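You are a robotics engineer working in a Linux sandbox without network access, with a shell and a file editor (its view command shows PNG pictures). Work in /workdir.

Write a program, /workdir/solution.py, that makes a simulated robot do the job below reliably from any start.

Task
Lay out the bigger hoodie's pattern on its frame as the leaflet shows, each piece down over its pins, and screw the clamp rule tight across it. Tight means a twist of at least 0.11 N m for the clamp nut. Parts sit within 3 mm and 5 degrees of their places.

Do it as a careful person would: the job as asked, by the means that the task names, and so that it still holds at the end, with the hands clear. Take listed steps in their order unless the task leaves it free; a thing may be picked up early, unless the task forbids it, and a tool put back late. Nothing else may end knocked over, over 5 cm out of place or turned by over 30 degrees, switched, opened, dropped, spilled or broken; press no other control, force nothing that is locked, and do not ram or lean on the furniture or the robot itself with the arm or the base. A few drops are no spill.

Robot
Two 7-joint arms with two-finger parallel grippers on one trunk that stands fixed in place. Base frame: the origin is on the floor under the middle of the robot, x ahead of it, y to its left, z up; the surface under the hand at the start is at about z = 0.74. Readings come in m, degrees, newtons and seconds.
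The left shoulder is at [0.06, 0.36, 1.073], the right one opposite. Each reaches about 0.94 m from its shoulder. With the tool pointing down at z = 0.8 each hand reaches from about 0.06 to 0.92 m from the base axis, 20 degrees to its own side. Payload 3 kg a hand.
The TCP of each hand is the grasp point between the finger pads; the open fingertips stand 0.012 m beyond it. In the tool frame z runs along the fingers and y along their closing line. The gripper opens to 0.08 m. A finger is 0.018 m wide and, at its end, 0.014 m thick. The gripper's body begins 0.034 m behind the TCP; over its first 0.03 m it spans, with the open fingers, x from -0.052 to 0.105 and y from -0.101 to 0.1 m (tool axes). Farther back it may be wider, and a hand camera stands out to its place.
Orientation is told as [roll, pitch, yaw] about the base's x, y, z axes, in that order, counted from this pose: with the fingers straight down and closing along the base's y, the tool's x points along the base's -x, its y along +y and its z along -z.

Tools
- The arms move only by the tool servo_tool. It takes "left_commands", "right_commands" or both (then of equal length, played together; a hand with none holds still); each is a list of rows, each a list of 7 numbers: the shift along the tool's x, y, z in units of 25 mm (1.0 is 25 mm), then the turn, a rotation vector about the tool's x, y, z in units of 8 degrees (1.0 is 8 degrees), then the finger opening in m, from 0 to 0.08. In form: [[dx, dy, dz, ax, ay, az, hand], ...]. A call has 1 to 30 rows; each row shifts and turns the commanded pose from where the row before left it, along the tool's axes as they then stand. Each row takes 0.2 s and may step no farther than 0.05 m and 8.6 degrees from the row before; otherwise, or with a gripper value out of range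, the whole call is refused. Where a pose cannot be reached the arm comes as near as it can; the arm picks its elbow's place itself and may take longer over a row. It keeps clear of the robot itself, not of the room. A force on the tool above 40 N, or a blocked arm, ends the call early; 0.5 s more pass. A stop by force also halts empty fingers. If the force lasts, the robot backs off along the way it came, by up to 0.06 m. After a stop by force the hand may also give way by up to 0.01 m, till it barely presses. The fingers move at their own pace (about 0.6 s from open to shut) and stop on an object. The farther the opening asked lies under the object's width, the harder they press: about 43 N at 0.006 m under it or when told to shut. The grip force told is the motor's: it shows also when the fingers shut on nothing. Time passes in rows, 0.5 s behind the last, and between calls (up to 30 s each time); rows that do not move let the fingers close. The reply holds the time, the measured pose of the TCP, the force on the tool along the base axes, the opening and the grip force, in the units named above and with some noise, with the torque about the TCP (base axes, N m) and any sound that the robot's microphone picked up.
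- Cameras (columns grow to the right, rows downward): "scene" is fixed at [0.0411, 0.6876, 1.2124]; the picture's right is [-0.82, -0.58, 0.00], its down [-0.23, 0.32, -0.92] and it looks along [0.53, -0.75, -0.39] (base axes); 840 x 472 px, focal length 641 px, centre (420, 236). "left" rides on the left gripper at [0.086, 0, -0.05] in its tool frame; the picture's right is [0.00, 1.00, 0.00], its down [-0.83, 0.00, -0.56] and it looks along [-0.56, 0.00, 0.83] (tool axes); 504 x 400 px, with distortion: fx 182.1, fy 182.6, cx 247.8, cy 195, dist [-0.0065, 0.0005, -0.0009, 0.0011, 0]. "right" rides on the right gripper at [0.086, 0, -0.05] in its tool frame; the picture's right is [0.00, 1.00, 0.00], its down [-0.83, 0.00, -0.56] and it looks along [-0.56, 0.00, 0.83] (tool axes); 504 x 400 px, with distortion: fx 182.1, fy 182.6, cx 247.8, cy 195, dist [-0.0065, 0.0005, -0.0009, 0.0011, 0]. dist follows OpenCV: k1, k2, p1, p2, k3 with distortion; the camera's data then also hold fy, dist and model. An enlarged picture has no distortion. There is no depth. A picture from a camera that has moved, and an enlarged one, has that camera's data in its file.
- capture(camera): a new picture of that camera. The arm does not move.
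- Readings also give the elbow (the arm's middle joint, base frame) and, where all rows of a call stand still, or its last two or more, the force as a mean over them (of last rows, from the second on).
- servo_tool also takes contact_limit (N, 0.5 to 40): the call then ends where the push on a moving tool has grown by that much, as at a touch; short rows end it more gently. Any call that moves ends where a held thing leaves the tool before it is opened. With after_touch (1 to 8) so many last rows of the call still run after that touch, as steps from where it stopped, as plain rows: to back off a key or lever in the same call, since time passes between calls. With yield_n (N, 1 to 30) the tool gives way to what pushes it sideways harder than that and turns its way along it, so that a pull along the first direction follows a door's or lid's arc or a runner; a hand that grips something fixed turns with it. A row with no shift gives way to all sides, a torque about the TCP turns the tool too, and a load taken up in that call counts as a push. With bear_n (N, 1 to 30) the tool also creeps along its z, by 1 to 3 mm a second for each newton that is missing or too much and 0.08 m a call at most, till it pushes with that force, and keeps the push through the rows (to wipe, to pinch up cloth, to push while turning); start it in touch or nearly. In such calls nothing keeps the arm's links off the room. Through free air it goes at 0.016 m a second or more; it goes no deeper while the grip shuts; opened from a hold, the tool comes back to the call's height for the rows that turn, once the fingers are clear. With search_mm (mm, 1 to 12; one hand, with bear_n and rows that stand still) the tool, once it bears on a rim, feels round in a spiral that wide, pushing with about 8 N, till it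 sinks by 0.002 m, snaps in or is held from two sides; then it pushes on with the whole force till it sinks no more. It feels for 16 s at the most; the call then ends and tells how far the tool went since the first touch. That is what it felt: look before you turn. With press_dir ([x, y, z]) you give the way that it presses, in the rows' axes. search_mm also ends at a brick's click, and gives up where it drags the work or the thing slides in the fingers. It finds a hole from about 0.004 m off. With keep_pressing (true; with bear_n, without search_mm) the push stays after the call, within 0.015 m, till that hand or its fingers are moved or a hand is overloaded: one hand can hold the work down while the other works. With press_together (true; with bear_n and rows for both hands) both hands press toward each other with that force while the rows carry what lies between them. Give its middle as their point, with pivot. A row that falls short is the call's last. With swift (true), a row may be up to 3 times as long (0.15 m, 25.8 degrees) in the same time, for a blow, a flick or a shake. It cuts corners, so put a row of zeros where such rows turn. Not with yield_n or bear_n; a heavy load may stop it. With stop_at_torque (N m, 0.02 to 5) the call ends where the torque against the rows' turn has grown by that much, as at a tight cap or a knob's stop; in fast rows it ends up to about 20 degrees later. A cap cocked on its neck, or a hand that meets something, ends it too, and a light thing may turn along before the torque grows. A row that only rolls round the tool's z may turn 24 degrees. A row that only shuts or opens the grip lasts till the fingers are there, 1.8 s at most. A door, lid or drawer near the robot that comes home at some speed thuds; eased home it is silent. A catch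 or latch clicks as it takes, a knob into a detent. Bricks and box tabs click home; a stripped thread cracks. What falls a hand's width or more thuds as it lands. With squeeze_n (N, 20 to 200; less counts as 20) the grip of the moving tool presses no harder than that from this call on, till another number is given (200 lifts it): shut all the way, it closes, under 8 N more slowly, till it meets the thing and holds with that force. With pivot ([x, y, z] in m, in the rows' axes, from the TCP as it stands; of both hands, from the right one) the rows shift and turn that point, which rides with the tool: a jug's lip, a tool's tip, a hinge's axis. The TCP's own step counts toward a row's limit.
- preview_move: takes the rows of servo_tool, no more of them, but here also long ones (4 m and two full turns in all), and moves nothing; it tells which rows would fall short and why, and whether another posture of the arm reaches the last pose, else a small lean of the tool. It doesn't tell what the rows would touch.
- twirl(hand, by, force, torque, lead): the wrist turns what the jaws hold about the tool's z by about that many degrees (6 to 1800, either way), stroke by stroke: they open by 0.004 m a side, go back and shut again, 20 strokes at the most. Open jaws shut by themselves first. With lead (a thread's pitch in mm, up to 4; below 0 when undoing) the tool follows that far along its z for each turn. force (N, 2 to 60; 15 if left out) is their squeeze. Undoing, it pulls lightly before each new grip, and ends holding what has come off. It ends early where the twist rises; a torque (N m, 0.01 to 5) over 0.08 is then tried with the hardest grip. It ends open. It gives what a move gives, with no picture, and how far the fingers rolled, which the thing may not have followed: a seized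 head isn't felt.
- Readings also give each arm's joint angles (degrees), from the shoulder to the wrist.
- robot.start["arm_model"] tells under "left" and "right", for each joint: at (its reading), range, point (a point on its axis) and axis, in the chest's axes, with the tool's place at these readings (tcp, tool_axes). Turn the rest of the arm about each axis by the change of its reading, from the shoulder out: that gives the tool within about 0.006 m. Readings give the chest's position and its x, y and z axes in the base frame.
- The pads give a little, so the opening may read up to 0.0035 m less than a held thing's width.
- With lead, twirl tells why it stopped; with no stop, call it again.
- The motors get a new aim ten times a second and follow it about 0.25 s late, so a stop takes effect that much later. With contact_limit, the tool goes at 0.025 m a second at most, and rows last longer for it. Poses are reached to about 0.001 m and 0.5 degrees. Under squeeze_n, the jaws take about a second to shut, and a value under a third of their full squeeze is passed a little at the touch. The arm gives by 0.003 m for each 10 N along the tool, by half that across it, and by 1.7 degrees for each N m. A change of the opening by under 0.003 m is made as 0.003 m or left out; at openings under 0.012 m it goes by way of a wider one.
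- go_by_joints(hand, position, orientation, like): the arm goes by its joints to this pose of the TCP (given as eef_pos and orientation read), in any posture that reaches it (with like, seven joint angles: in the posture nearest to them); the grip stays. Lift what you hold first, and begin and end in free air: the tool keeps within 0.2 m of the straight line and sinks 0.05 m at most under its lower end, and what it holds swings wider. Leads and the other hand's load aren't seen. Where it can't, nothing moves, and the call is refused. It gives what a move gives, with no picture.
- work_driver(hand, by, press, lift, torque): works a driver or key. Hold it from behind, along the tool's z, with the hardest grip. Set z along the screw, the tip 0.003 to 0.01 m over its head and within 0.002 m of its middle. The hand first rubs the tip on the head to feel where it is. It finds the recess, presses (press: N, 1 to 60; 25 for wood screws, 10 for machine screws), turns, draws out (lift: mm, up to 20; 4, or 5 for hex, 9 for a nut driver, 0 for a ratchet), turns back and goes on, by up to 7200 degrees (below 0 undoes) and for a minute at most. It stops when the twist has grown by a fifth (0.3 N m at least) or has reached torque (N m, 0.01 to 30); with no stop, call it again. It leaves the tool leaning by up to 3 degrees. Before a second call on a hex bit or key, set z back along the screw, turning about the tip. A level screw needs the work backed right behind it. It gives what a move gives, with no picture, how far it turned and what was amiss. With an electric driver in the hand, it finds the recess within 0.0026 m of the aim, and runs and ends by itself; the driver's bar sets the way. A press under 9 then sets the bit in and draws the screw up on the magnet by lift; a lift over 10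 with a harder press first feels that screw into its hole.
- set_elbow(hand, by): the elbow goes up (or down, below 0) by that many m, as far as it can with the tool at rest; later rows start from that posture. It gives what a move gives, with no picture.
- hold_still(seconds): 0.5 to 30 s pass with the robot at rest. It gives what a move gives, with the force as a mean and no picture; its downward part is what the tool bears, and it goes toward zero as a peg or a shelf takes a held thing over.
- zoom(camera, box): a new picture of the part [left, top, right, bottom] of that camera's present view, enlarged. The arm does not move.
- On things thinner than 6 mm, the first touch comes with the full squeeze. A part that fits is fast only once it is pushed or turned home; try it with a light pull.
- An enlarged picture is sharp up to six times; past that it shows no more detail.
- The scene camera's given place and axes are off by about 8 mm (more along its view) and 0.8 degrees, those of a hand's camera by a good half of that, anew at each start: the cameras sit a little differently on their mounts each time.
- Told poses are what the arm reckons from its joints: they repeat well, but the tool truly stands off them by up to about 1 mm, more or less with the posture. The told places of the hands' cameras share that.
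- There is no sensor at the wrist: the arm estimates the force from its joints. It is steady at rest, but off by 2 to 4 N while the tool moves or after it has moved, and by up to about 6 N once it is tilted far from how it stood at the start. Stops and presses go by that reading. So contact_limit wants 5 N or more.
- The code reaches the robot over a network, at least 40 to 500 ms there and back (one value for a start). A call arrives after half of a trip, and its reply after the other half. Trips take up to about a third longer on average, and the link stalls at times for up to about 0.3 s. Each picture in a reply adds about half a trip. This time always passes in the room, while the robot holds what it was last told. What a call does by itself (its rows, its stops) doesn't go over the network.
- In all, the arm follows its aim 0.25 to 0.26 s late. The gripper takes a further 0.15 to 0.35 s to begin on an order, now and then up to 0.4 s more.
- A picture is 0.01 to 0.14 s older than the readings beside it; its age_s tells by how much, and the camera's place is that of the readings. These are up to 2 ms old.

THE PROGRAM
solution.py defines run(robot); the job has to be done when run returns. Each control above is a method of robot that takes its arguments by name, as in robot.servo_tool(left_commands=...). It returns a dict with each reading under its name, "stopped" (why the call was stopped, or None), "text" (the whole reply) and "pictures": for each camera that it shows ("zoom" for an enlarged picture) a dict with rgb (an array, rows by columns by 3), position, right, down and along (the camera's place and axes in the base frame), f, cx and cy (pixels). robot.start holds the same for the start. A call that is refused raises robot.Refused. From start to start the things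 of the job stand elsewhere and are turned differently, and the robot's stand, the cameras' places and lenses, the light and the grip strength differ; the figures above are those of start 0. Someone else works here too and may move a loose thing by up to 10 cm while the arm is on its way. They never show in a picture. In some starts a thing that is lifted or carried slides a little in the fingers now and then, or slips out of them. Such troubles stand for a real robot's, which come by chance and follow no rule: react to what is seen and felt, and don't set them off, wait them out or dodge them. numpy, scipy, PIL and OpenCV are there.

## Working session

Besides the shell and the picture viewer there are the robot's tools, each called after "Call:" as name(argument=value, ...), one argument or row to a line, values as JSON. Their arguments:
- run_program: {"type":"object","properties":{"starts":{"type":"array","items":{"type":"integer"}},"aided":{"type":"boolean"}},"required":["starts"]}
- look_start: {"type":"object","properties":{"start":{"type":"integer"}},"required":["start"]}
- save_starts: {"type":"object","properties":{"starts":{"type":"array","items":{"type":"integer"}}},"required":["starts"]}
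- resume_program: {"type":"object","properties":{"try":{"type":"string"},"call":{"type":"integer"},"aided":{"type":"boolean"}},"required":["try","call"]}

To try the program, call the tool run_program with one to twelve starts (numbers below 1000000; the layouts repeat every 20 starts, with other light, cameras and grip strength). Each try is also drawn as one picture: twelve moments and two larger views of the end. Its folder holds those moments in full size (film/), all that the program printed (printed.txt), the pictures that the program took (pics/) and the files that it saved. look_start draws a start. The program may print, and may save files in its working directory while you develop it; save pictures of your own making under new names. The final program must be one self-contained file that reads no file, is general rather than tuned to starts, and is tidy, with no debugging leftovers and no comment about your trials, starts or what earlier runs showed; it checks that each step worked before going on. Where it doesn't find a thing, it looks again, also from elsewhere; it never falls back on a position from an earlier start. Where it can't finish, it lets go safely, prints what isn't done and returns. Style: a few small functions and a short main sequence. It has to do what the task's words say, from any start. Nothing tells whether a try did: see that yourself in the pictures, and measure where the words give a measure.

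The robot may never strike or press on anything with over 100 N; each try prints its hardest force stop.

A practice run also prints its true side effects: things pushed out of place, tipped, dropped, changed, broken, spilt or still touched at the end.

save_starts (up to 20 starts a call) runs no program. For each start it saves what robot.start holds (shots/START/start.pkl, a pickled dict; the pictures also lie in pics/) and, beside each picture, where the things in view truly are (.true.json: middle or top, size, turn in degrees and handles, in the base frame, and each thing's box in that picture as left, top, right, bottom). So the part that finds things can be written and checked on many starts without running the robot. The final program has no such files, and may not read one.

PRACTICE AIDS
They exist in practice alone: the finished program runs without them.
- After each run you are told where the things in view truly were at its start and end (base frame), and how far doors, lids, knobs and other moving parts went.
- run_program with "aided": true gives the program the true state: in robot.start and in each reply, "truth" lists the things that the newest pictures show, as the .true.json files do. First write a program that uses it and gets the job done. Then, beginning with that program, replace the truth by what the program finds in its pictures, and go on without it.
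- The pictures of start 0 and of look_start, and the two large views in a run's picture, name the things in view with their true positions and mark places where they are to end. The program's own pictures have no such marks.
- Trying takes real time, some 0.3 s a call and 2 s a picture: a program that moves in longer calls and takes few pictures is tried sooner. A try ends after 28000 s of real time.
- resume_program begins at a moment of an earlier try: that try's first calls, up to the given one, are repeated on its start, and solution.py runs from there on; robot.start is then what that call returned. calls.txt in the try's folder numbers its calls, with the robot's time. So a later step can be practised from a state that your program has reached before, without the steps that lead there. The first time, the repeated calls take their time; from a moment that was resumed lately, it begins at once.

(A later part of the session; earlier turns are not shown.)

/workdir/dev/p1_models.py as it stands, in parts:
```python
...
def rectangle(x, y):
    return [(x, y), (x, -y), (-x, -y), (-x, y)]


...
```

```bash
cd /workdir; cat solution.py | sed -n '840,1257p'
```

```text
        view = arm.look(spot, radius, [self.leaflet])
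        for solid in arm.solids() + self.cloth + placed(self.site @ pose((0.6 * foot, 0, foot)), [LEAFLET]):
            view.explain(solid.points, inside=True)
        for part in self.parts():
            part.explain(view)
        return view

    def fits_in(self, model, T):
        """Whether a part could lie as it seems to: on something and not inside anything."""
        own = placed(T, model.solids)
        things, ground, support = (gaps(own, solids) for solids in (self.solids(), self.ground, self.obstacles() + self.cloth))
        return things.min() > -4.5 * MM and ground.min() > -7 * MM and support.min() < 8 * MM

    def identify(self, arm, view, place, models, askew, demand):
        """Which of the models lies at a place, and how, as checked in a second picture; None if none does."""
        on_pins = view.slid(pose(place), self.frame[2, 3] + PIN - place[2])[:3, 3]
        if (np.abs(carry(inv(self.frame), on_pins)) < FRAME.points.max(0) + (0, 0, PIN + MM)).all():
            place = on_pins
        model, poses = likeliest(models, view, place, askew)
        if not poses:
            return None
        guesses = [[view.slid(T, place[2] - lowest(T, model.points) + rise * MM) for rise in (-12, -4, 4, 12, 20)] for T in poses]
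        views = [self.peer(arm, view, guesses[0][1][:3, 3], model.radius + 0.02), view]
        poses = [best_fit(model, heights, views, (8, 15), (4, 10) if askew else [4])[0] for heights in guesses]
        poses += [fit(model, T @ pose(angles=(0, 0, 180)), views, (8, 15), 4)[0] for T in poses if model.symmetry == 360]
        merit, T = max(((credit(model, T, views) - 0.25 * (not self.fits_in(model, T)), T) for T in poses), key=first)
        return Part(model, fit_either_way_up(model, [T], views, (8, 15))[0]) if merit > demand else None

    def find(self, wanted, near=None):
        """Looks over the bench, tile by tile, then from other sides and less strictly, until the wanted parts are known."""
        tiles = [carry(self.site, np.array([u, v * side, -BOARD - MAT / 2]))
                 for side in (1, -1) for u in (-0.15, 0, 0.15)[::-side] for v in (0.06, 0.2, 0.34, 0.48)]
        if near is not None:
            tiles = [np.r_[near[:2], tiles[0][2]]] + sorted(tiles, key=lambda tile: np.linalg.norm(tile - near))
        for least, demand, shift, yaw in SWEEPS:
            for tile in tiles:
                arm, foot = self.overlook(tile, shift, yaw), 0.05 * any(shift)
                view, junk = self.look_for_new(arm, tile, 0.125, foot), []
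                while places := [p for p in clutter(view, tile, 0.085, least) if all(np.linalg.norm(p - q) > 0.02 for q in junk)]:
                    part = self.identify(arm, view, places[0], set(wanted), False, max(demand, 0.86))
                    if not part and (any(shift) or len(wanted) < 4):
                        radius = max(0.09, *(model.radius + 0.03 for model in wanted))
                        other = self.look_for_new(self.overlook(tile, shift, yaw), places[0], radius, foot)
                        part = self.identify(arm, other, places[0], set(wanted), True, demand)
                    if not part:
                        junk.append(places[0])
                        continue
                    self.loose.append(part)
                    part.explain(view)
                    wanted.remove(part.model)
                    if not wanted:
                        return
        raise Stuck("not to be seen: " + ", ".join(model.name for model in wanted))

    def find_again(self, part, around=0.0):
        """Forgets where a part and those around it were, and looks for them anew."""
        near = [other for other in self.loose if np.linalg.norm((other.T - part.T)[:2, 3]) <= around]
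        self.loose = [other for other in self.loose if other not in near]
        self.find([other.model for other in near], part.T[:3, 3])

    def track(self, arm, part, earlier=None):
        """Measures a part that should be about where it was; gives the picture, or None if it is not there."""
        model, turn = part.model, pose(-part.T[:3, 3]) @ part.T
        view = arm.look(part.T[:3, 3], model.radius + 0.025, self.solids(but=part) + placed(self.frame, POSTS))
        _, guess = search(model, view, np.r_[part.T[:2, 3], lowest(part.T, model.points)], 0.012,
                          [pose(angles=(0, 0, yaw)) @ turn for yaw in range(-6, 7, 2)])[0]
        T, quality = fit_either_way_up(model, [part.T, guess], [view], (4, 6))
        if quality < 0.55:
            return None
        if earlier and view.shows(T, part.T, 2.5, 8):
            T, _ = best_fit(model, [part.T], [view, earlier], (4, 6))
        T = view.slid(T, max(-self.clearance(model, T) - 2 * MM, 0))
        part.T = T @ pose(angles=(0, 0, yaw_of(inv(T) @ part.T))) if model is CLAMP_NUT else T
        return view

    def still_seated(self, arm, part):
        seat = self.frame @ part.T
        view = arm.look(seat[:3, 3], part.model.radius + 0.01, self.solids(but=part) + placed(self.frame, POSTS))
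        T, quality = best_fit(part.model, [seat], [view], (2, 3))
        return quality > 0.5 and view.shows(T, seat, 3, 5)

    def inspect(self, steps):
        """Tells whether these steps' pieces are on their seats; those that no picture shows there are looked for."""
        for (_, _, shift, yaw), side in product(SWEEPS, (-1, 1)):
            arm = self.overlook(carry(self.site, np.array([0, 0.1 * side, 0])), shift, yaw)
            if not self.track_frame(arm):
                self.find_frame(arm)
            steps = [step for step in steps if not self.still_seated(arm, self.laid[step])]
            if not steps:
                return True
        strays = [self.laid.pop(step) for step in steps]
        self.find([part.model for part in strays], carry(self.frame, strays[0].T[:3, 3]))
        return False


# ---------------------------------------------------------------- choosing grips

@dataclass
class Plan:
    cost: float
    arm: Arm
    poses: list                                 # of the tool, where it takes the part or lets it go
    hold: Hold = None
    grip: np.ndarray = None                     # the tool's pose in the part's axes
    seating: np.ndarray = None                  # the part's pose on the frame; None if it is only to be set aside


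def grips(hold, leans=(0,), depth=6):
    """Tool poses, in the part's axes, with the fingertips so many mm past the middle of a hold."""
    tool = pose((0, 0, TIP - depth * MM)) @ DOWN
    return [hold.T @ pose(angles=(0, lean, yaw)) @ tool for lean in leans for yaw in range(0, 360, hold.step)]


def backed(T, by):
    return T @ pose((0, 0, -by))


def crowding(bench, T, opening, obstacles):
    """What it costs to bring the hand to a pose, by how near it comes to things; infinite where it would touch."""
    hand = placed(T, hand_solids(opening) + [CAMERA])
    near = gaps(hand, obstacles)
    soft = np.clip(1 - gaps(hand, bench.cloth) / 0.01, 0, None).sum() if bench.cloth else 0
    return np.inf if near.min() < MM else ((MM / near) ** 2).sum() + soft / 2


def first_reachable(bench, plans):
    """The cheapest plan that its arm can follow, or None."""
    plans = sorted((plan for plan in plans if plan.cost < 15), key=lambda plan: plan.cost)[:500]
    while plans:
        best = plans[0]
        bench.make_room(best.arm)
        if best.arm.reaches([goal for T in best.poses for goal in (backed(T, HOVER), T, backed(T, HOVER))]):
            return best
        plans = [plan for plan in plans
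                 if plan.arm is not best.arm or not all(within(A, B, 25, 15) for A, B in zip(plan.poses, best.poses))]
    return None


def free_grips(bench, part, hold, failed, **options):
    """(cost, arm, grip) of the ways to take a part at a hold; those like the ones that failed cost more."""
    around = bench.obstacles(but=part) + part.solids()
    for grip in grips(hold, **options):
        T = part.T @ grip
        if tilt_of(T @ DOWN) < LEAN and (cost := crowding(bench, T, hold.width + 9 * MM, around)) < 10:
            for arm in bench.arms:
                yield cost + arm.strain(T) + sum(arm is a and within(T, tried, 15, 25) for a, tried in failed), arm, grip


def righted(model, held):
    """The tool's axes in which a held part stands as upright on a floor as the hand allows."""
    turn = Rotation.align_vectors([[0, 0, 1]], [(DOWN @ held)[:3, 2]])[0].as_rotvec()
    hand = np.vstack([solid.points for solid in hand_solids(0.03) + [CAMERA]])
    for share in np.linspace(1, 0, 41):
        T = twist(np.r_[0, 0, 0, turn * share]) @ DOWN
        if tilt_of(T @ DOWN) < LEAN and lowest(T, hand) > lowest(T @ held, model.points) + 2.5 * MM:
            break
    return T


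def plan_laying(bench, part, seat, failed):
    """How to take a part by its handle straight to its seat without cramping the arm, or None."""
    hold, others, plans = part.model.holds[0], bench.obstacles(but=part), []
    for cost, arm, grip in free_grips(bench, part, hold, failed):
        if arm.strain(part.T @ grip) > 4:
            continue
        for seating in twins(part.model, seat):
            goal = bench.frame @ seating @ grip
            total = cost + crowding(bench, goal, hold.width + 6 * MM, others) + arm.strain(goal)
            plans.append(Plan(total, arm, [part.T @ grip, goal], hold, grip, seating))
    return first_reachable(bench, plans)


def plan_shifting(bench, part, failed):
    """How to take a part that is hemmed in, overturned or hard to reach, so as to right it in a better place, or None."""
    plans = []
    for hold, depth in product(part.model.holds, (6, 4, 2)):
        for cost, arm, grip in free_grips(bench, part, hold, failed, leans=range(-170, 181, 10), depth=depth):
            askew = tilt_of(righted(part.model, inv(grip)) @ inv(grip))
            total = cost + (askew / 35) ** 2 + tilt_of(grip @ DOWN) / 200 + (6 - depth) / 4
            plans.append(Plan(total, arm, [part.T @ grip], hold, grip))
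    return first_reachable(bench, plans)


# ---------------------------------------------------------------- handling the parts

def pick(bench, arm, part, hold, grip):
    """Takes a part and lifts it; tells whether it is in the fingers."""
    arm.opening, view = hold.width + 9 * MM, None
    for stand_off, tolerance in [(1.5 * HOVER, 10), (6 * MM, 4)]:
        expected, goal = part.T, backed(part.T @ grip, stand_off)
        if view is None:
            there = bench.travel(arm, goal)
        else:
            there = arm.move(backed(goal, 15 * MM)) and arm.move(goal, step=4 * MM, contact_limit=12)
        if not (there and (view := bench.track(arm, part, view)) and within(part.T, expected, tolerance, 10)):
            return False
    arm.settle(part.T @ grip, contact_limit=12)
    if not within(arm.T, part.T @ grip, 1.5, 1.5):
        return False
    arm.load, arm.held, arm.span = part, inv(arm.T) @ part.T, hold.width
    arm.held[1, 3] *= part.model is not CLAMP_RULE
    arm.range = np.linalg.norm((inv(arm.mount @ arm.correction) @ arm.held)[:3, 3])
    arm.set_opening(0)
    return holds(arm) and arm.move(raised(arm.aim, 15 * MM), step=5 * MM)


def holds(arm):
    return arm.load is not None and 0.7 * arm.span - MM < arm.width < arm.span + 2.5 * MM


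def measure_load(arm):
    """Measures how the part sits in the fingers; tells whether it is still there."""
    part, guess = arm.load, arm.T @ arm.held
    view = arm.look(guess[:3, 3], part.model.radius + 0.01)
    # The rule's ends are out of sight, so the picture tells neither its distance nor its place along its length.
    doubt, trust = ((2, 0.02, 2, 0.02, 5, 1), 0) if part.model is CLAMP_RULE else ((2, 5), 0.5)
    T, quality = best_fit(part.model, [guess], [view], doubt, (2, 4, 7))
    ray = T[:3, 3] - view.T[:3, 3]
    if quality > 0.55:
        part.T = pose(ray * (arm.range / np.linalg.norm(ray) - 1) * (1 - trust)) @ T
        arm.held = inv(arm.T) @ part.T
    return quality > 0.55 and holds(arm)


def let_go(arm):
    """Opens the fingers a little and draws the hand back."""
    if arm.load:
        arm.load.T = arm.T @ arm.held
        arm.set_opening(arm.span + 6 * MM)
    arm.load = None
    arm.move(backed(arm.aim, HOVER), step=0.015)


def align(bench, arm, target, tolerance):
    """Brings the held part to a pose in the frame's axes, watching both; tells whether it is there."""
    part, underside = arm.load, arm.load.model.shapes[1]
    for _ in range(4):
        arm.settle(bench.frame @ target @ inv(arm.held))
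        if not (measure_load(arm) and bench.track_frame(arm, part.solids())):
            return False
        miss = np.abs(carry(inv(bench.frame) @ part.T, underside) - carry(target, underside)).max(0)
        if miss[:2].max() < tolerance:
            return True
    return miss[:2].max() < 2 * tolerance


def put(bench, arm, seat):
    """Carries the held part to its seat and lowers it over its pins or studs; tells whether it went down."""
    def above_seat():
        return (inv(bench.frame @ seat) @ arm.T @ arm.held)[2, 3]

    hover, height = raised(seat, HOVER), (STUD if seat[2, 3] else PIN) - seat[2, 3] + 3 * MM
    if not (bench.travel(arm, bench.frame @ hover @ inv(arm.held)) and align(bench, arm, hover, 4 * MM)):
        return False
    for _ in range(3):
        if not align(bench, arm, raised(seat, height), 0.7 * MM):
            return False
        above = arm.aim
        if not arm.move(raised(above, -height), step=1.5 * MM, contact_limit=9) and holds(arm) and above_seat() > 2 * MM:
            arm.feel_down()
        if above_seat() < 2 * MM:
            return True
        arm.move(above, step=5 * MM)
    return False


def free_spots(bench, things, near):
    """The roomiest spots on the mat or the table; of those with room enough, the ones near a place."""
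    grid = product(np.arange(-0.17, 0.07, 0.02), np.arange(-0.42, 0.43, 0.02), [-BOARD])
    spots = carry(bench.site, np.array(list(grid)))
    room = np.min([solid.distances(spots + (0, 0, 3 * MM)).max(1) for solid in things], axis=0)
    return spots[np.argsort(np.linalg.norm(spots - near, axis=1) / 20 - np.minimum(room, 0.07))[:60]]


def set_aside(bench, arm):
    """Lowers the held part, as upright as the hand can hold it, onto a free spot that is easily reached from above."""
    model, obstacles, things = arm.load.model, bench.obstacles(but=arm.load), bench.solids(but=arm.load) + bench.cloth
    upright, plans = righted(model, arm.held) @ pose(-arm.held[:3, 3]) @ arm.held, []
    for spot, yaw in product(free_spots(bench, things, arm.T[:3, 3]), range(0, 360, 45)):
        T = pose(spot, (0, 0, yaw)) @ upright
        floors = bench.floors(carry(T, model.shapes[1] * 1.3))
        T = raised(T, floors.max() - lowest(T, model.points))
        goal = T @ inv(arm.held)
        if gaps(placed(T, model.solids), things).min() > 4 * MM:
            strain = arm.strain(goal) + arm.strain(backed(pose(spot) @ DOWN, HOVER))
            cost = crowding(bench, goal, arm.span + 6 * MM, obstacles) + strain + np.ptp(floors) / (4 * MM)
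            plans.append(Plan(cost, arm, [goal]))
    if plan := first_reachable(bench, plans):
        bench.travel(arm, raised(plan.poses[0], 8 * MM))
    arm.move(raised(arm.aim, -bench.clearance(model, arm.T @ arm.held) - MM), step=1.5 * MM, contact_limit=7)


def carry_out(bench, part, plan):
    """Moves a part as planned and looks at it; tells whether it was seen, and whether it lies on its seat."""
    arm = plan.arm
    down = pick(bench, arm, part, plan.hold, plan.grip) and plan.seating is not None and put(bench, arm, plan.seating)
    if not down and holds(arm):
        set_aside(bench, arm)
    let_go(arm)
    view = bench.track(arm, part)
    if tilt_of(arm.T @ DOWN) > 20:
        bench.reset(arm)
    if not (down and bench.track_frame(arm, part.solids())):
        bench.check_frame()
    seen = view is not None
    return seen, seen and down and view.shows(part.T, bench.frame @ plan.seating, 2, 8 if part.model is CLAMP_NUT else 3)


def lay(bench, step):
    """Lays the nearest part that a step takes, trying other grips and looking for it anew until it lies on its seat."""
    (model, seat), failed = STEPS[step], []
    for attempt in range(14):
        parts = [part for part in bench.loose if part.model is model]
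        part = min(parts, key=lambda part: np.linalg.norm((part.T - bench.frame @ seat)[:3, 3]))
        # A part that keeps failing may lie where the arm is cramped, so every fifth attempt moves it elsewhere.
        plan = attempt % 5 < 4 and plan_laying(bench, part, seat, failed) or plan_shifting(bench, part, failed)
        if plan is None:
            bench.find_again(part, 0.1)
            for arm in bench.arms:
                bench.reset(arm)
            continue
        failed.append((plan.arm, plan.poses[0]))
        seen, seated = carry_out(bench, part, plan)
        if seated:
            bench.loose.remove(part)
            bench.laid[step] = Part(model, plan.seating)
            return
        if not seen or attempt > 1:
            bench.find_again(part, 0.1 * (attempt > 1))
    raise Stuck(f"the {model.name} is not laid")


def lay_out(bench, steps):
    """Lays the pieces that are not on their seats, in the leaflet's order, until all are seen there together."""
    for _ in range(4):
        for step in steps:
            if step not in bench.laid:
                lay(bench, step)
        if bench.inspect(steps):
            return
    raise Stuck("the pieces do not stay on their pins")


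# ---------------------------------------------------------------- clamping

def measure_nut(bench, arm, nut):
    """Measures how high a nut sits on its stud; tells whether it was seen there."""
    bench.track_frame(arm)
    guess = bench.frame @ nut.T
    view = arm.look(guess[:3, 3] + (0, 0, NUT / 2), 0.02)
    T, quality = best_fit(CLAMP_NUT, [raised(guess, rise * MM) for rise in (-2, 0, 2, 4, 6)], [view], (2, 3))
    eye, spot = carry(inv(bench.frame), np.array([view.T[:3, 3], T[:3, 3]]))
    ray = spot - eye
    spot = eye + ray * ((nut.T[:3, 3] - eye)[:2] @ ray[:2]) / (ray[:2] @ ray[:2])
    if seen := quality > 0.6 and np.linalg.norm((spot - nut.T[:3, 3])[:2]) < 2 * MM:
        nut.T = raised(nut.T, spot[2] - nut.T[2, 3])
    return seen


def turn_nut(bench, nut, gap=None):
    """Screws a nut down to a gap above the rule or, given none, until it is tight."""
    arm, hold = bench.arms[int(nut.T[1, 3] < 0)], CLAMP_NUT.holds[0]
    arm.opening, yaw, tight = hold.width + 10 * MM, 25 - 65 * arm.sign, False
    for _ in range(10):
        grip = pose(angles=(0, 0, yaw - yaw_of(nut.T))) @ grips(hold)[0]
        if not (bench.travel(arm, backed(bench.frame @ nut.T @ grip, 20 * MM)) and measure_nut(bench, arm, nut)):
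            bench.check_frame()
            yaw -= 15 * arm.sign
            continue
        height = nut.T[2, 3] - PLATE - RULE
        if tight and height < 2 * MM or gap and height < gap + 0.3 * MM:
            return
        arm.move(bench.frame @ nut.T @ grip, step=4 * MM, contact_limit=12)
        arm.settle(bench.frame @ nut.T @ grip, contact_limit=12)
        turns, tight = arm.twirl(np.clip((height - (gap or -PITCH)) / PITCH, 0.3, 3))
        nut.T = raised(nut.T, -turns * PITCH)
        arm.move(backed(arm.aim, 20 * MM))
    raise Stuck("a clamp nut does not go down on its stud")


def clamp(bench):
    """Tightens the nuts in turn until they give no more; one alone would lever the rule's far end up."""
    left, right = bench.laid[LEFT_NUT], bench.laid[RIGHT_NUT]
    turn_nut(bench, left, gap=0.8 * MM)
    turn_nut(bench, right)
    for nut in (left, right) * 3:
        before = nut.T[2, 3]
        turn_nut(bench, nut)
        if nut is right and before - nut.T[2, 3] < 0.4 * MM:
            return
    raise Stuck("the clamp nuts do not stay tight")


def withdraw(bench):
    """Puts down whatever a hand still holds and takes both hands clear."""
    for arm in bench.arms:
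        with suppress(bench.robot.Refused):
            if holds(arm):
                set_aside(bench, arm)
                let_go(arm)
            bench.park(arm)


def run(robot):
    bench, tight = Bench(robot), False
    try:
        bench.survey()
        lay_out(bench, PIECES)
        for step in (RULE_STEP, LEFT_NUT, RIGHT_NUT):
            lay(bench, step)
        clamp(bench)
        tight = True
        lay_out(bench, UNCOVERED)
        print("Done: the pattern is laid out and the clamp rule is screwed tight.")
    except Exception as trouble:
        undone = [f"lay the {model.name}" for step, (model, _) in enumerate(STEPS) if step not in bench.laid]
        print(f"Stopped: {trouble}. Not done: {', '.join(undone + ['screw the clamp rule tight'] * (not tight))}.")
    withdraw(bench)
```

```bash
cd /workdir; ls runs/050_start320 runs/050_start320/film | head -40; cat tmp/probe.py; cat tmp/sheet_range.py; cat tmp/segs.py; for s in 320 322 323 325 326 328 330 332 334 337 339; do echo $s $(cat runs/050_start$s/printed.txt) $(tail -1 runs/050_start$s/calls.txt); done
```

```text
runs/050_start320:
calls.txt
film
film.png
pics
printed.txt
solution.py

runs/050_start320/film:
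00_0s.png
01_55s.png
02_91s.png
03_157s.png
04_257s.png
05_361s.png
06_557s.png
07_723s.png
08_896s.png
09_1106s.png
10_1348s.png
11_1676s.png
def run(robot):
    print("\n".join(l for l in robot.start["text"].splitlines() if not l.startswith("chest")))
    robot.capture(camera="scene")
    robot.capture(camera="left")
import sys,glob,os,json
from PIL import Image,ImageDraw
def sheet(d,a,b,out,cols=10,S=160,maxn=70):
    L=[l.split() for l in open(d+'/calls.txt')]
    zs=[int(n) for n,t,_,k in L if k=='zoom']
    fs=sorted(glob.glob(d+'/pics/*_zoom.png'),key=lambda f:int(os.path.basename(f).split('_')[0]))
    assert len(zs)==len(fs),(len(zs),len(fs))
    sel=[(n,f) for n,f in zip(zs,fs) if a<=n<=b][:maxn]
    rows=-(-len(sel)//cols)
    im=Image.new('RGB',(cols*S,rows*S))
    dr=ImageDraw.Draw(im)
    for i,(n,f) in enumerate(sel):
        p=Image.open(f).convert('RGB'); p.thumbnail((S,S))
        im.paste(p,(i%cols*S,i//cols*S)); dr.rectangle((i%cols*S,i//cols*S,i%cols*S+30,i//cols*S+11),fill='black'); dr.text((i%cols*S+1,i//cols*S),str(n),fill='yellow')
    im.save(out); print(out,len(sel))
if __name__=='__main__':
    sheet(sys.argv[1],int(sys.argv[2]),int(sys.argv[3]),sys.argv[4])
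import sys,glob
for d in sorted(glob.glob('runs/050_*')):
    L=[l.split() for l in open(d+'/calls.txt')]
    groups=[];prev=None
    for n,t,_,k in L:
        if k=='preview_move' and prev!='preview_move': groups.append([int(n),0,0])
        if groups:
            groups[-1][1]+=k=='servo_tool'; groups[-1][2]+=k=='zoom'
        prev=k
    print(d[-3:],len(groups),' '.join(f"{a}:{b}/{c}" for a,b,c in groups))
320 Done: the pattern is laid out and the clamp rule is screwed tight. 820 1675.5 s servo_tool
322 Done: the pattern is laid out and the clamp rule is screwed tight. 837 1341.1 s servo_tool
323 Done: the pattern is laid out and the clamp rule is screwed tight. 799 1404.0 s servo_tool
325 Done: the pattern is laid out and the clamp rule is screwed tight. 838 1444.5 s servo_tool
326 Done: the pattern is laid out and the clamp rule is screwed tight. 826 1483.3 s servo_tool
328 Done: the pattern is laid out and the clamp rule is screwed tight. 831 1328.8 s servo_tool
330 Done: the pattern is laid out and the clamp rule is screwed tight. 857 1606.5 s servo_tool
332 Done: the pattern is laid out and the clamp rule is screwed tight. 880 1652.0 s servo_tool
334 Done: the pattern is laid out and the clamp rule is screwed tight. 924 1455.8 s servo_tool
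337 Done: the pattern is laid out and the clamp rule is screwed tight. 845 1429.8 s servo_tool
339 Done: the pattern is laid out and the clamp rule is screwed tight. 812 1292.5 s servo_tool
```

```bash
cd /workdir; python3 - <<'E'
from PIL import Image, ImageDraw
im=Image.open('runs/050_start320/film.png'); print(im.size)
import glob
print(Image.open(sorted(glob.glob('runs/050_start320/film/*'))[-1]).size)
E
```

```text
(1280, 1000)
(640, 400)
```

View /workdir/runs/050_start320/film.png

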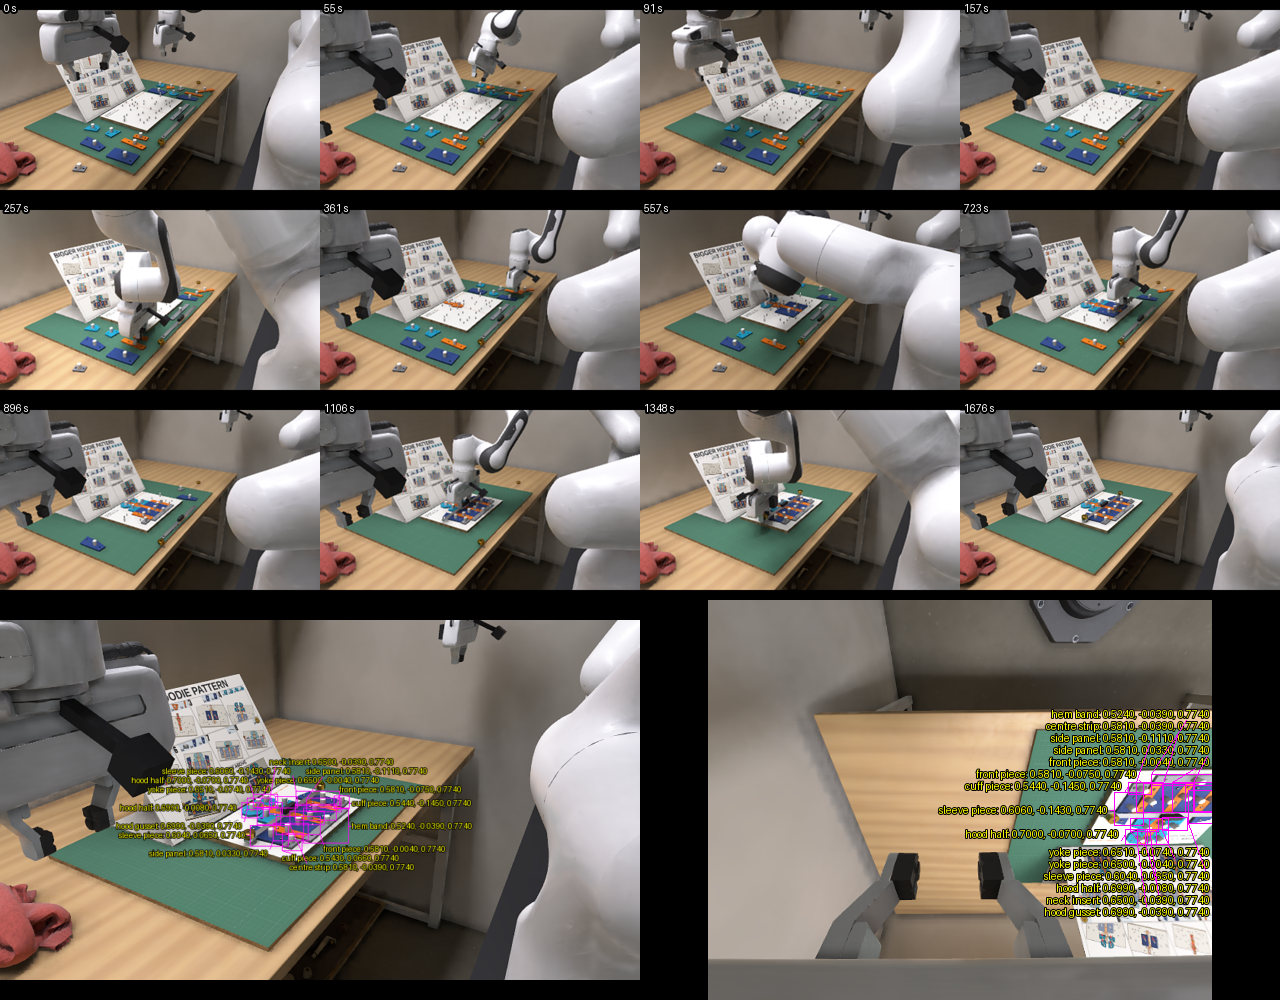

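```bash
cd /workdir; cat > tmp/ends.py <<'E'
import sys,glob,os
from PIL import Image,ImageDraw
def zooms(d):
    L=[l.split() for l in open(d+'/calls.txt')]
    zs=[int(n) for n,t,_,k in L if k=='zoom']
    fs=sorted(glob.glob(d+'/pics/*_zoom.png'),key=lambda f:int(os.path.basename(f).split('_')[0]))
    return L,list(zip(zs,fs))
def ends(run,starts,out):
    W,H=400,318
    im=Image.new('RGB',(4*W,len(starts)//2*H+H*(len(starts)%2)))
    dr=ImageDraw.Draw(im)
    for i,s in enumerate(starts):
        d=f'runs/{run}_start{s}'
        L,Z=zooms(d)
        tw=[int(n) for n,t,_,k in L if k=='twirl']
        after=[(n,f) for n,f in Z if n>tw[-1]]
        for j,(n,f) in enumerate([after[1],after[2]]):
            p=Image.open(f).convert('RGB').resize((W,H))
            x,y=(i%2*2+j)*W,i//2*H
            im.paste(p,(x,y)); dr.rectangle((x,y,x+60,y+12),fill='black'); dr.text((x+1,y),f'{s}:{n}',fill='yellow')
    im.save(out)
if __name__=='__main__':
    ends('050',[320,322,323,325,326,328],'tmp/ends_a.png')
    ends('050',[330,332,334,337,339],'tmp/ends_b.png')
E
python3 tmp/ends.py; python3 tmp/segs.py
```

```text
320 20 128:16/8 153:26/10 190:15/8 214:23/8 246:18/8 273:20/8 302:27/10 340:5/5 351:19/8 379:17/8 405:22/10 438:23/8 470:22/8 501:15/8 525:27/10 563:16/8 588:22/25 636:27/10 674:18/8 701:72/40
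322 19 128:16/8 153:23/8 185:17/8 211:25/8 245:22/8 276:21/8 306:15/8 330:17/10 358:24/10 393:25/10 429:32/14 476:25/8 510:22/8 541:26/10 578:28/10 617:18/25 661:18/8 688:16/8 720:70/40
323 19 135:16/8 160:21/8 190:26/10 227:16/8 252:17/8 278:18/8 305:19/10 335:21/8 365:16/10 392:17/8 418:22/8 449:26/8 484:14/8 507:26/10 544:23/8 576:19/25 621:18/8 648:17/8 674:78/40
324 24 159:23/8 191:19/8 219:16/8 244:30/12 287:25/14 327:17/8 353:27/12 393:19/8 421:20/8 450:21/8 480:20/8 509:16/8 534:13/8 556:14/8 579:22/10 612:5/5 623:14/6 644:21/25 691:23/10 725:126/141 994:6/3 1005:859/930 2809:328/368 3509:314/382
325 22 128:17/8 154:21/8 184:1/0 190:25/10 226:21/8 256:19/8 284:20/10 315:21/8 345:21/10 377:23/8 409:16/8 434:22/8 465:25/8 499:14/8 522:35/14 572:16/8 597:17/25 640:18/10 669:6/2 678:7/2 689:21/8 719:72/40
326 21 128:22/8 159:26/10 196:22/8 227:20/8 256:19/8 286:16/8 311:16/8 336:15/8 360:17/8 386:19/8 414:19/8 442:15/8 466:13/8 488:19/8 516:17/12 546:6/5 558:22/25 606:23/12 642:18/6 667:23/8 699:78/42
328 22 170:21/8 200:14/8 223:16/8 248:13/8 270:15/8 294:15/10 320:19/8 348:17/8 374:17/8 400:20/8 429:20/8 458:22/10 491:14/8 514:15/8 538:26/10 575:14/25 615:21/10 647:24/8 680:6/2 689:7/2 700:5/3 709:75/40
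330 21 127:21/8 157:15/8 181:21/10 213:14/8 236:22/8 267:18/8 294:25/8 328:14/8 351:18/8 378:24/8 411:20/10 442:25/14 482:14/6 503:17/8 529:25/10 565:19/8 593:18/6 618:22/25 666:28/14 709:14/8 732:78/40
332 21 168:23/10 202:22/10 235:18/10 264:25/8 298:25/8 332:20/10 363:25/10 399:18/8 426:14/8 449:14/8 472:21/8 502:19/10 532:24/10 567:16/8 592:14/8 615:20/25 661:31/14 707:10/2 720:8/2 732:20/8 761:72/40
334 25 186:24/10 221:24/8 254:20/8 283:17/8 309:20/8 338:17/8 364:24/8 397:23/8 429:23/8 461:15/8 485:20/8 514:20/10 545:24/10 580:19/8 608:13/8 630:27/27 685:20/8 714:8/2 725:7/2 736:3/3 743:5/5 754:17/8 780:6/2 789:10/4 805:72/40
337 20 128:18/8 155:12/6 174:24/10 209:21/8 239:21/10 271:20/8 300:21/8 330:19/10 360:25/10 396:22/10 429:17/8 455:19/8 483:20/8 512:21/8 542:20/8 571:17/8 597:19/25 642:28/14 685:25/8 719:77/42
339 20 131:22/8 162:23/10 196:19/8 224:24/8 257:23/12 293:20/10 324:20/10 355:19/8 383:7/5 396:23/10 430:18/8 457:19/8 485:20/8 514:16/10 541:22/8 572:16/8 597:17/25 640:17/8 666:20/8 695:70/40
```

View /workdir/tmp/ends_a.png

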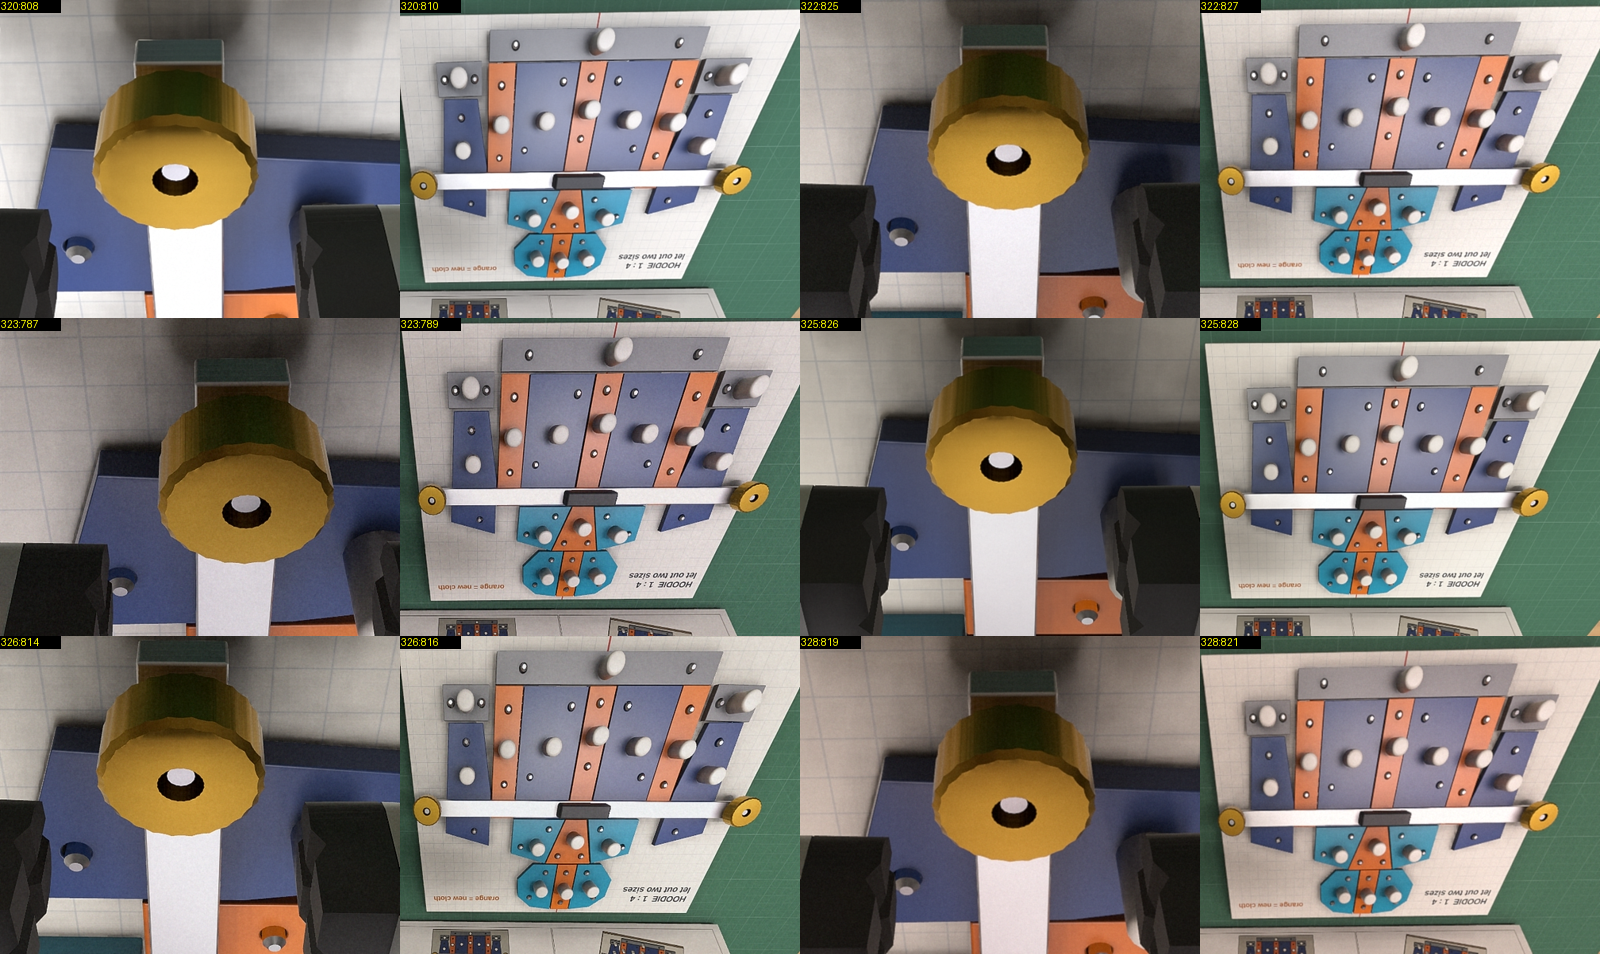

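View /workdir/tmp/ends_b.png

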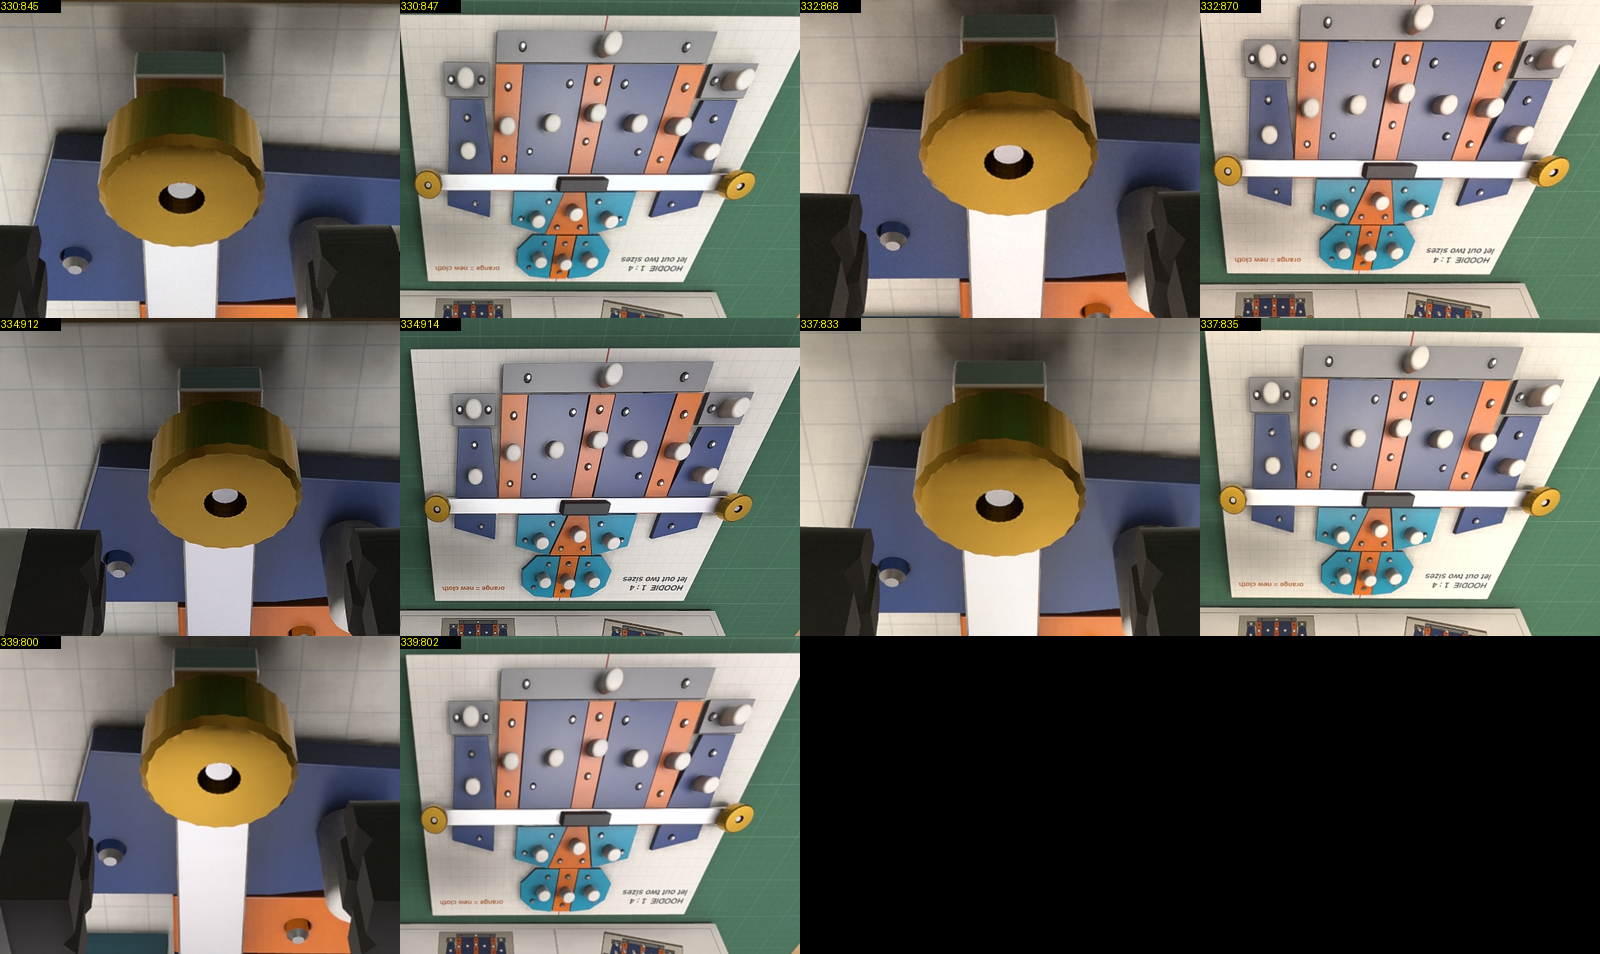

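```bash
cd /workdir; cat > tmp/extra.py <<'E'
import sys; sys.path.insert(0,'tmp')
from ends import zooms
from PIL import Image,ImageDraw
def rows(spec,out,S=160,cols=10):
    H=int(S*0.8)
    lines=[]
    for s,a,b in spec:
        L,Z=zooms(f'runs/050_start{s}')
        sel=[(n,f) for n,f in Z if a<=n<=b]
        for i in range(0,len(sel),cols): lines.append((s,sel[i:i+cols]))
    im=Image.new('RGB',(cols*S,len(lines)*H)); dr=ImageDraw.Draw(im)
    for r,(s,sel) in enumerate(lines):
        for c,(n,f) in enumerate(sel):
            im.paste(Image.open(f).convert('RGB').resize((S,H)),(c*S,r*H))
            dr.rectangle((c*S,r*H,c*S+48,r*H+11),fill='black'); dr.text((c*S+1,r*H),f'{s}:{n}',fill='yellow')
    im.save(out); print(im.size)
rows([(320,340,362),(326,546,570),(326,642,680),(330,482,515),(330,593,630),(337,155,186),(339,383,408)],'tmp/ex_a.png')
rows([(325,669,700),(328,680,720),(332,707,745),(334,714,817),(324,612,655),(324,691,742)],'tmp/ex_b.png')
E
python3 tmp/extra.py
```

```text
(1600, 896)
(1600, 1280)
```

View /workdir/tmp/ex_a.png

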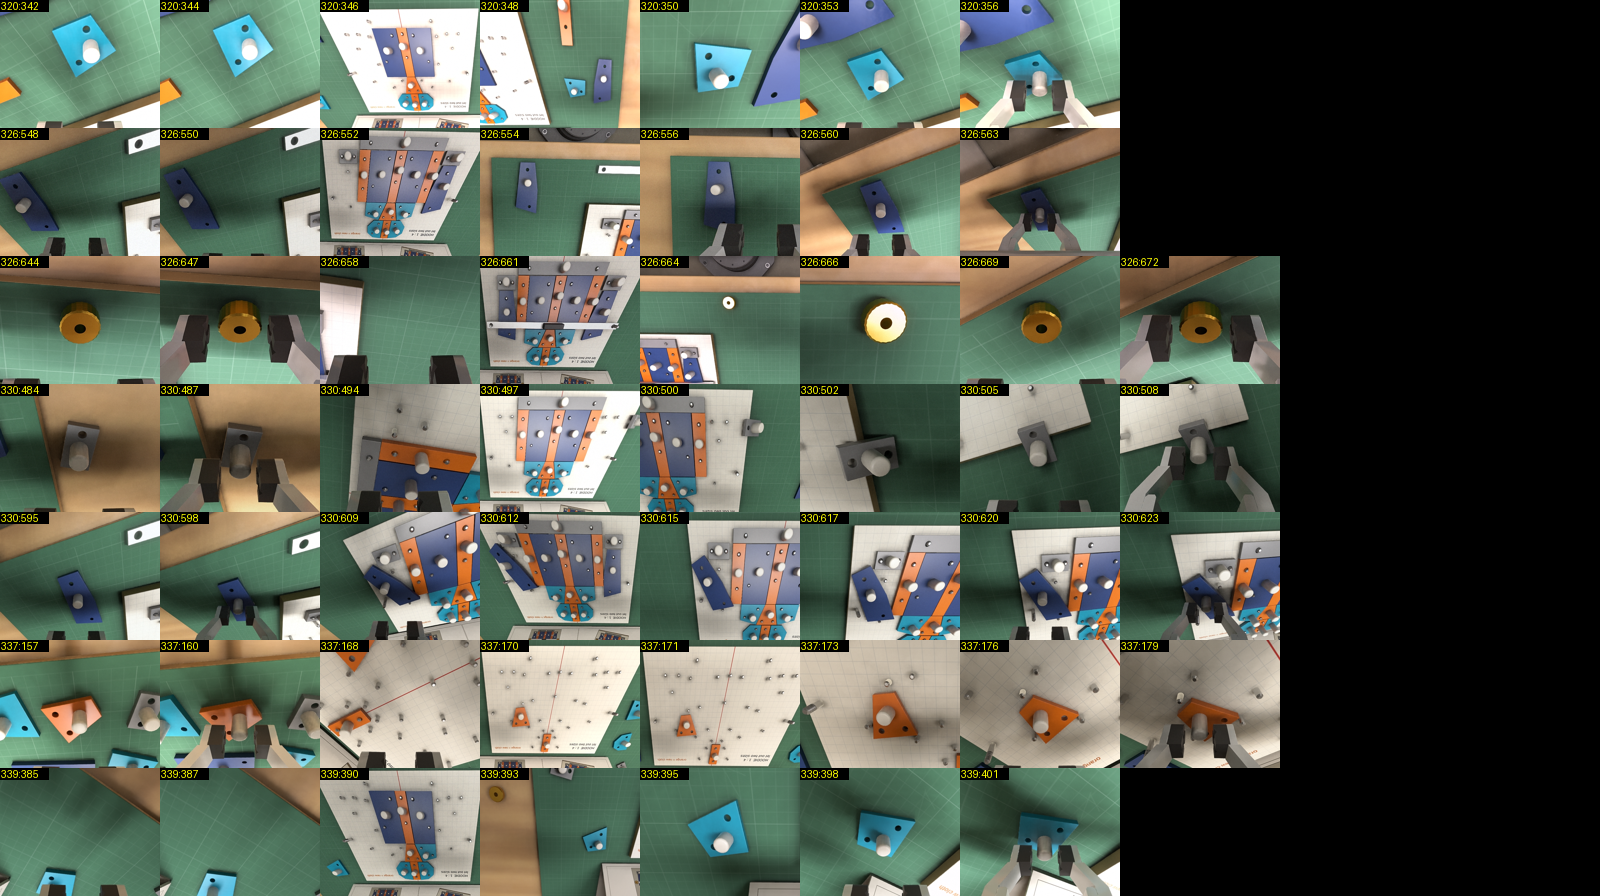

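View /workdir/tmp/ex_b.png

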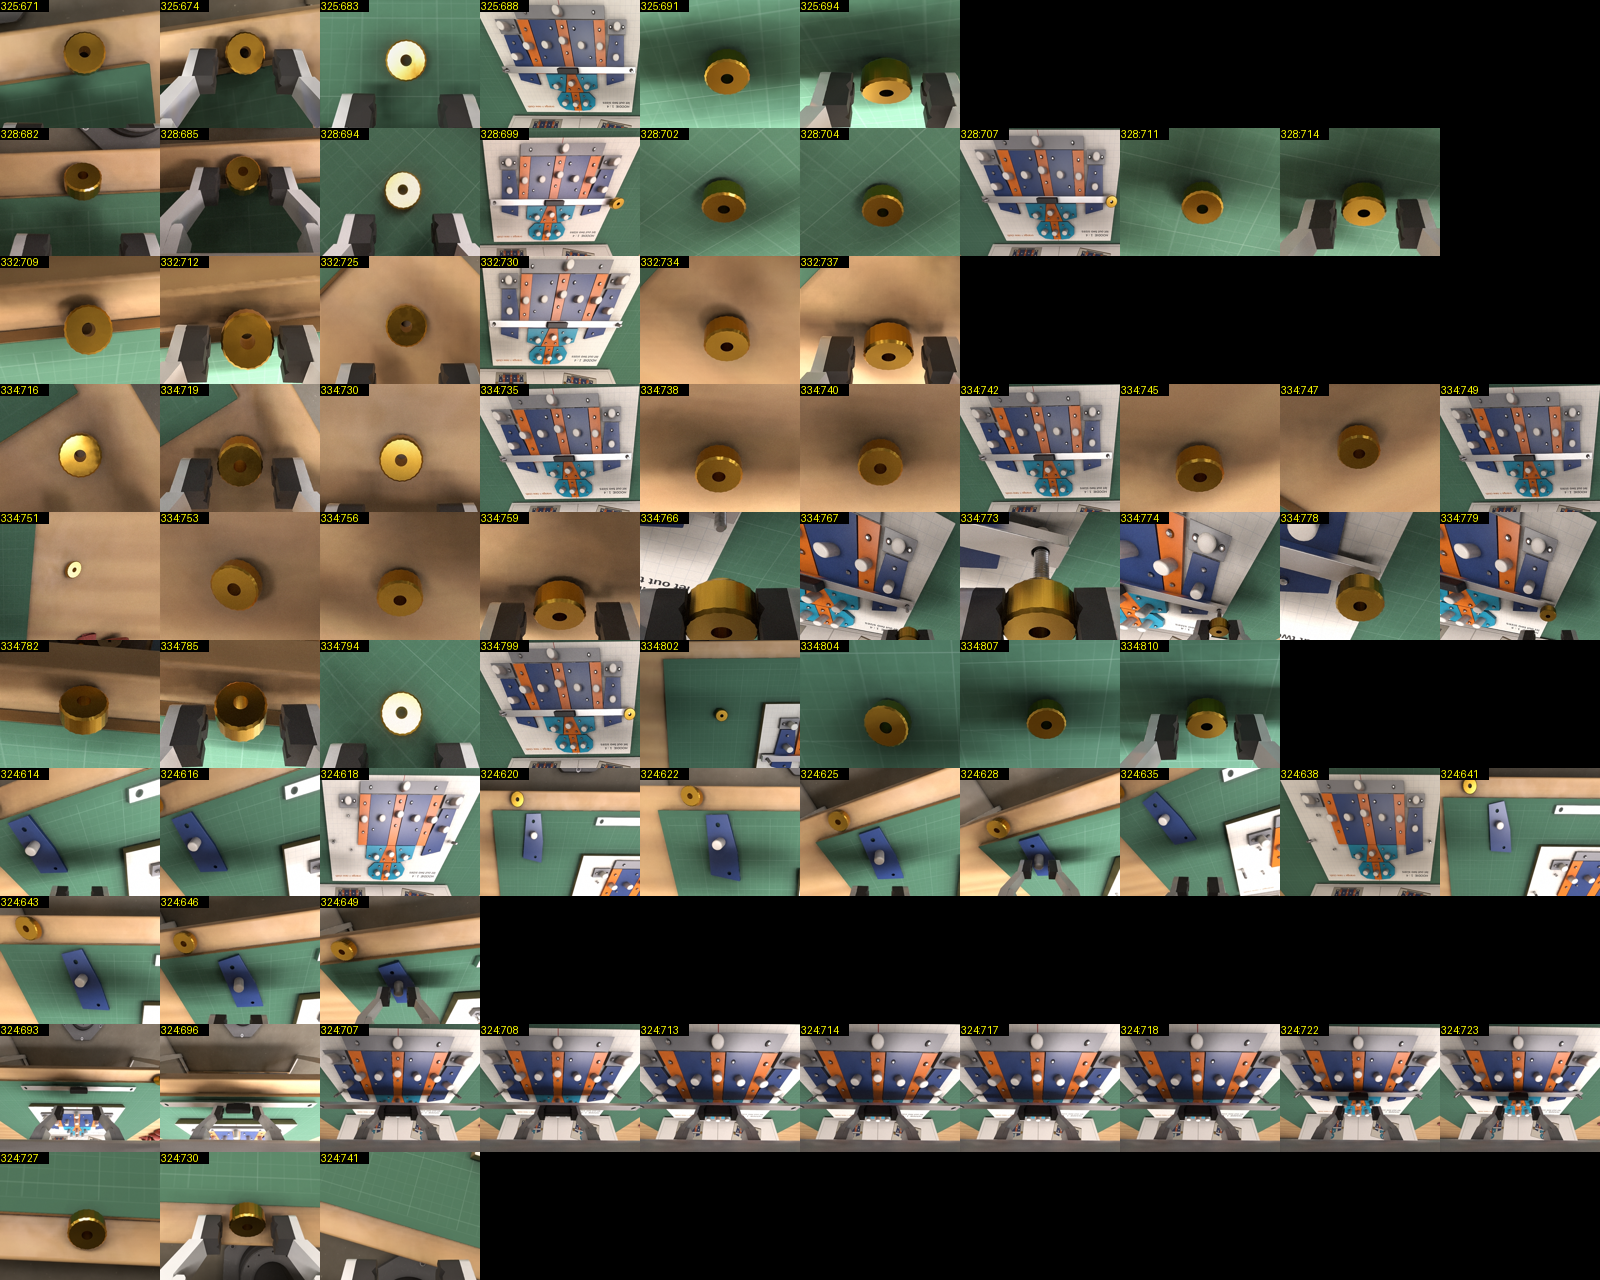

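```bash
cd /workdir; cp tmp/probe.py solution.py
```

```text
(no output)
```

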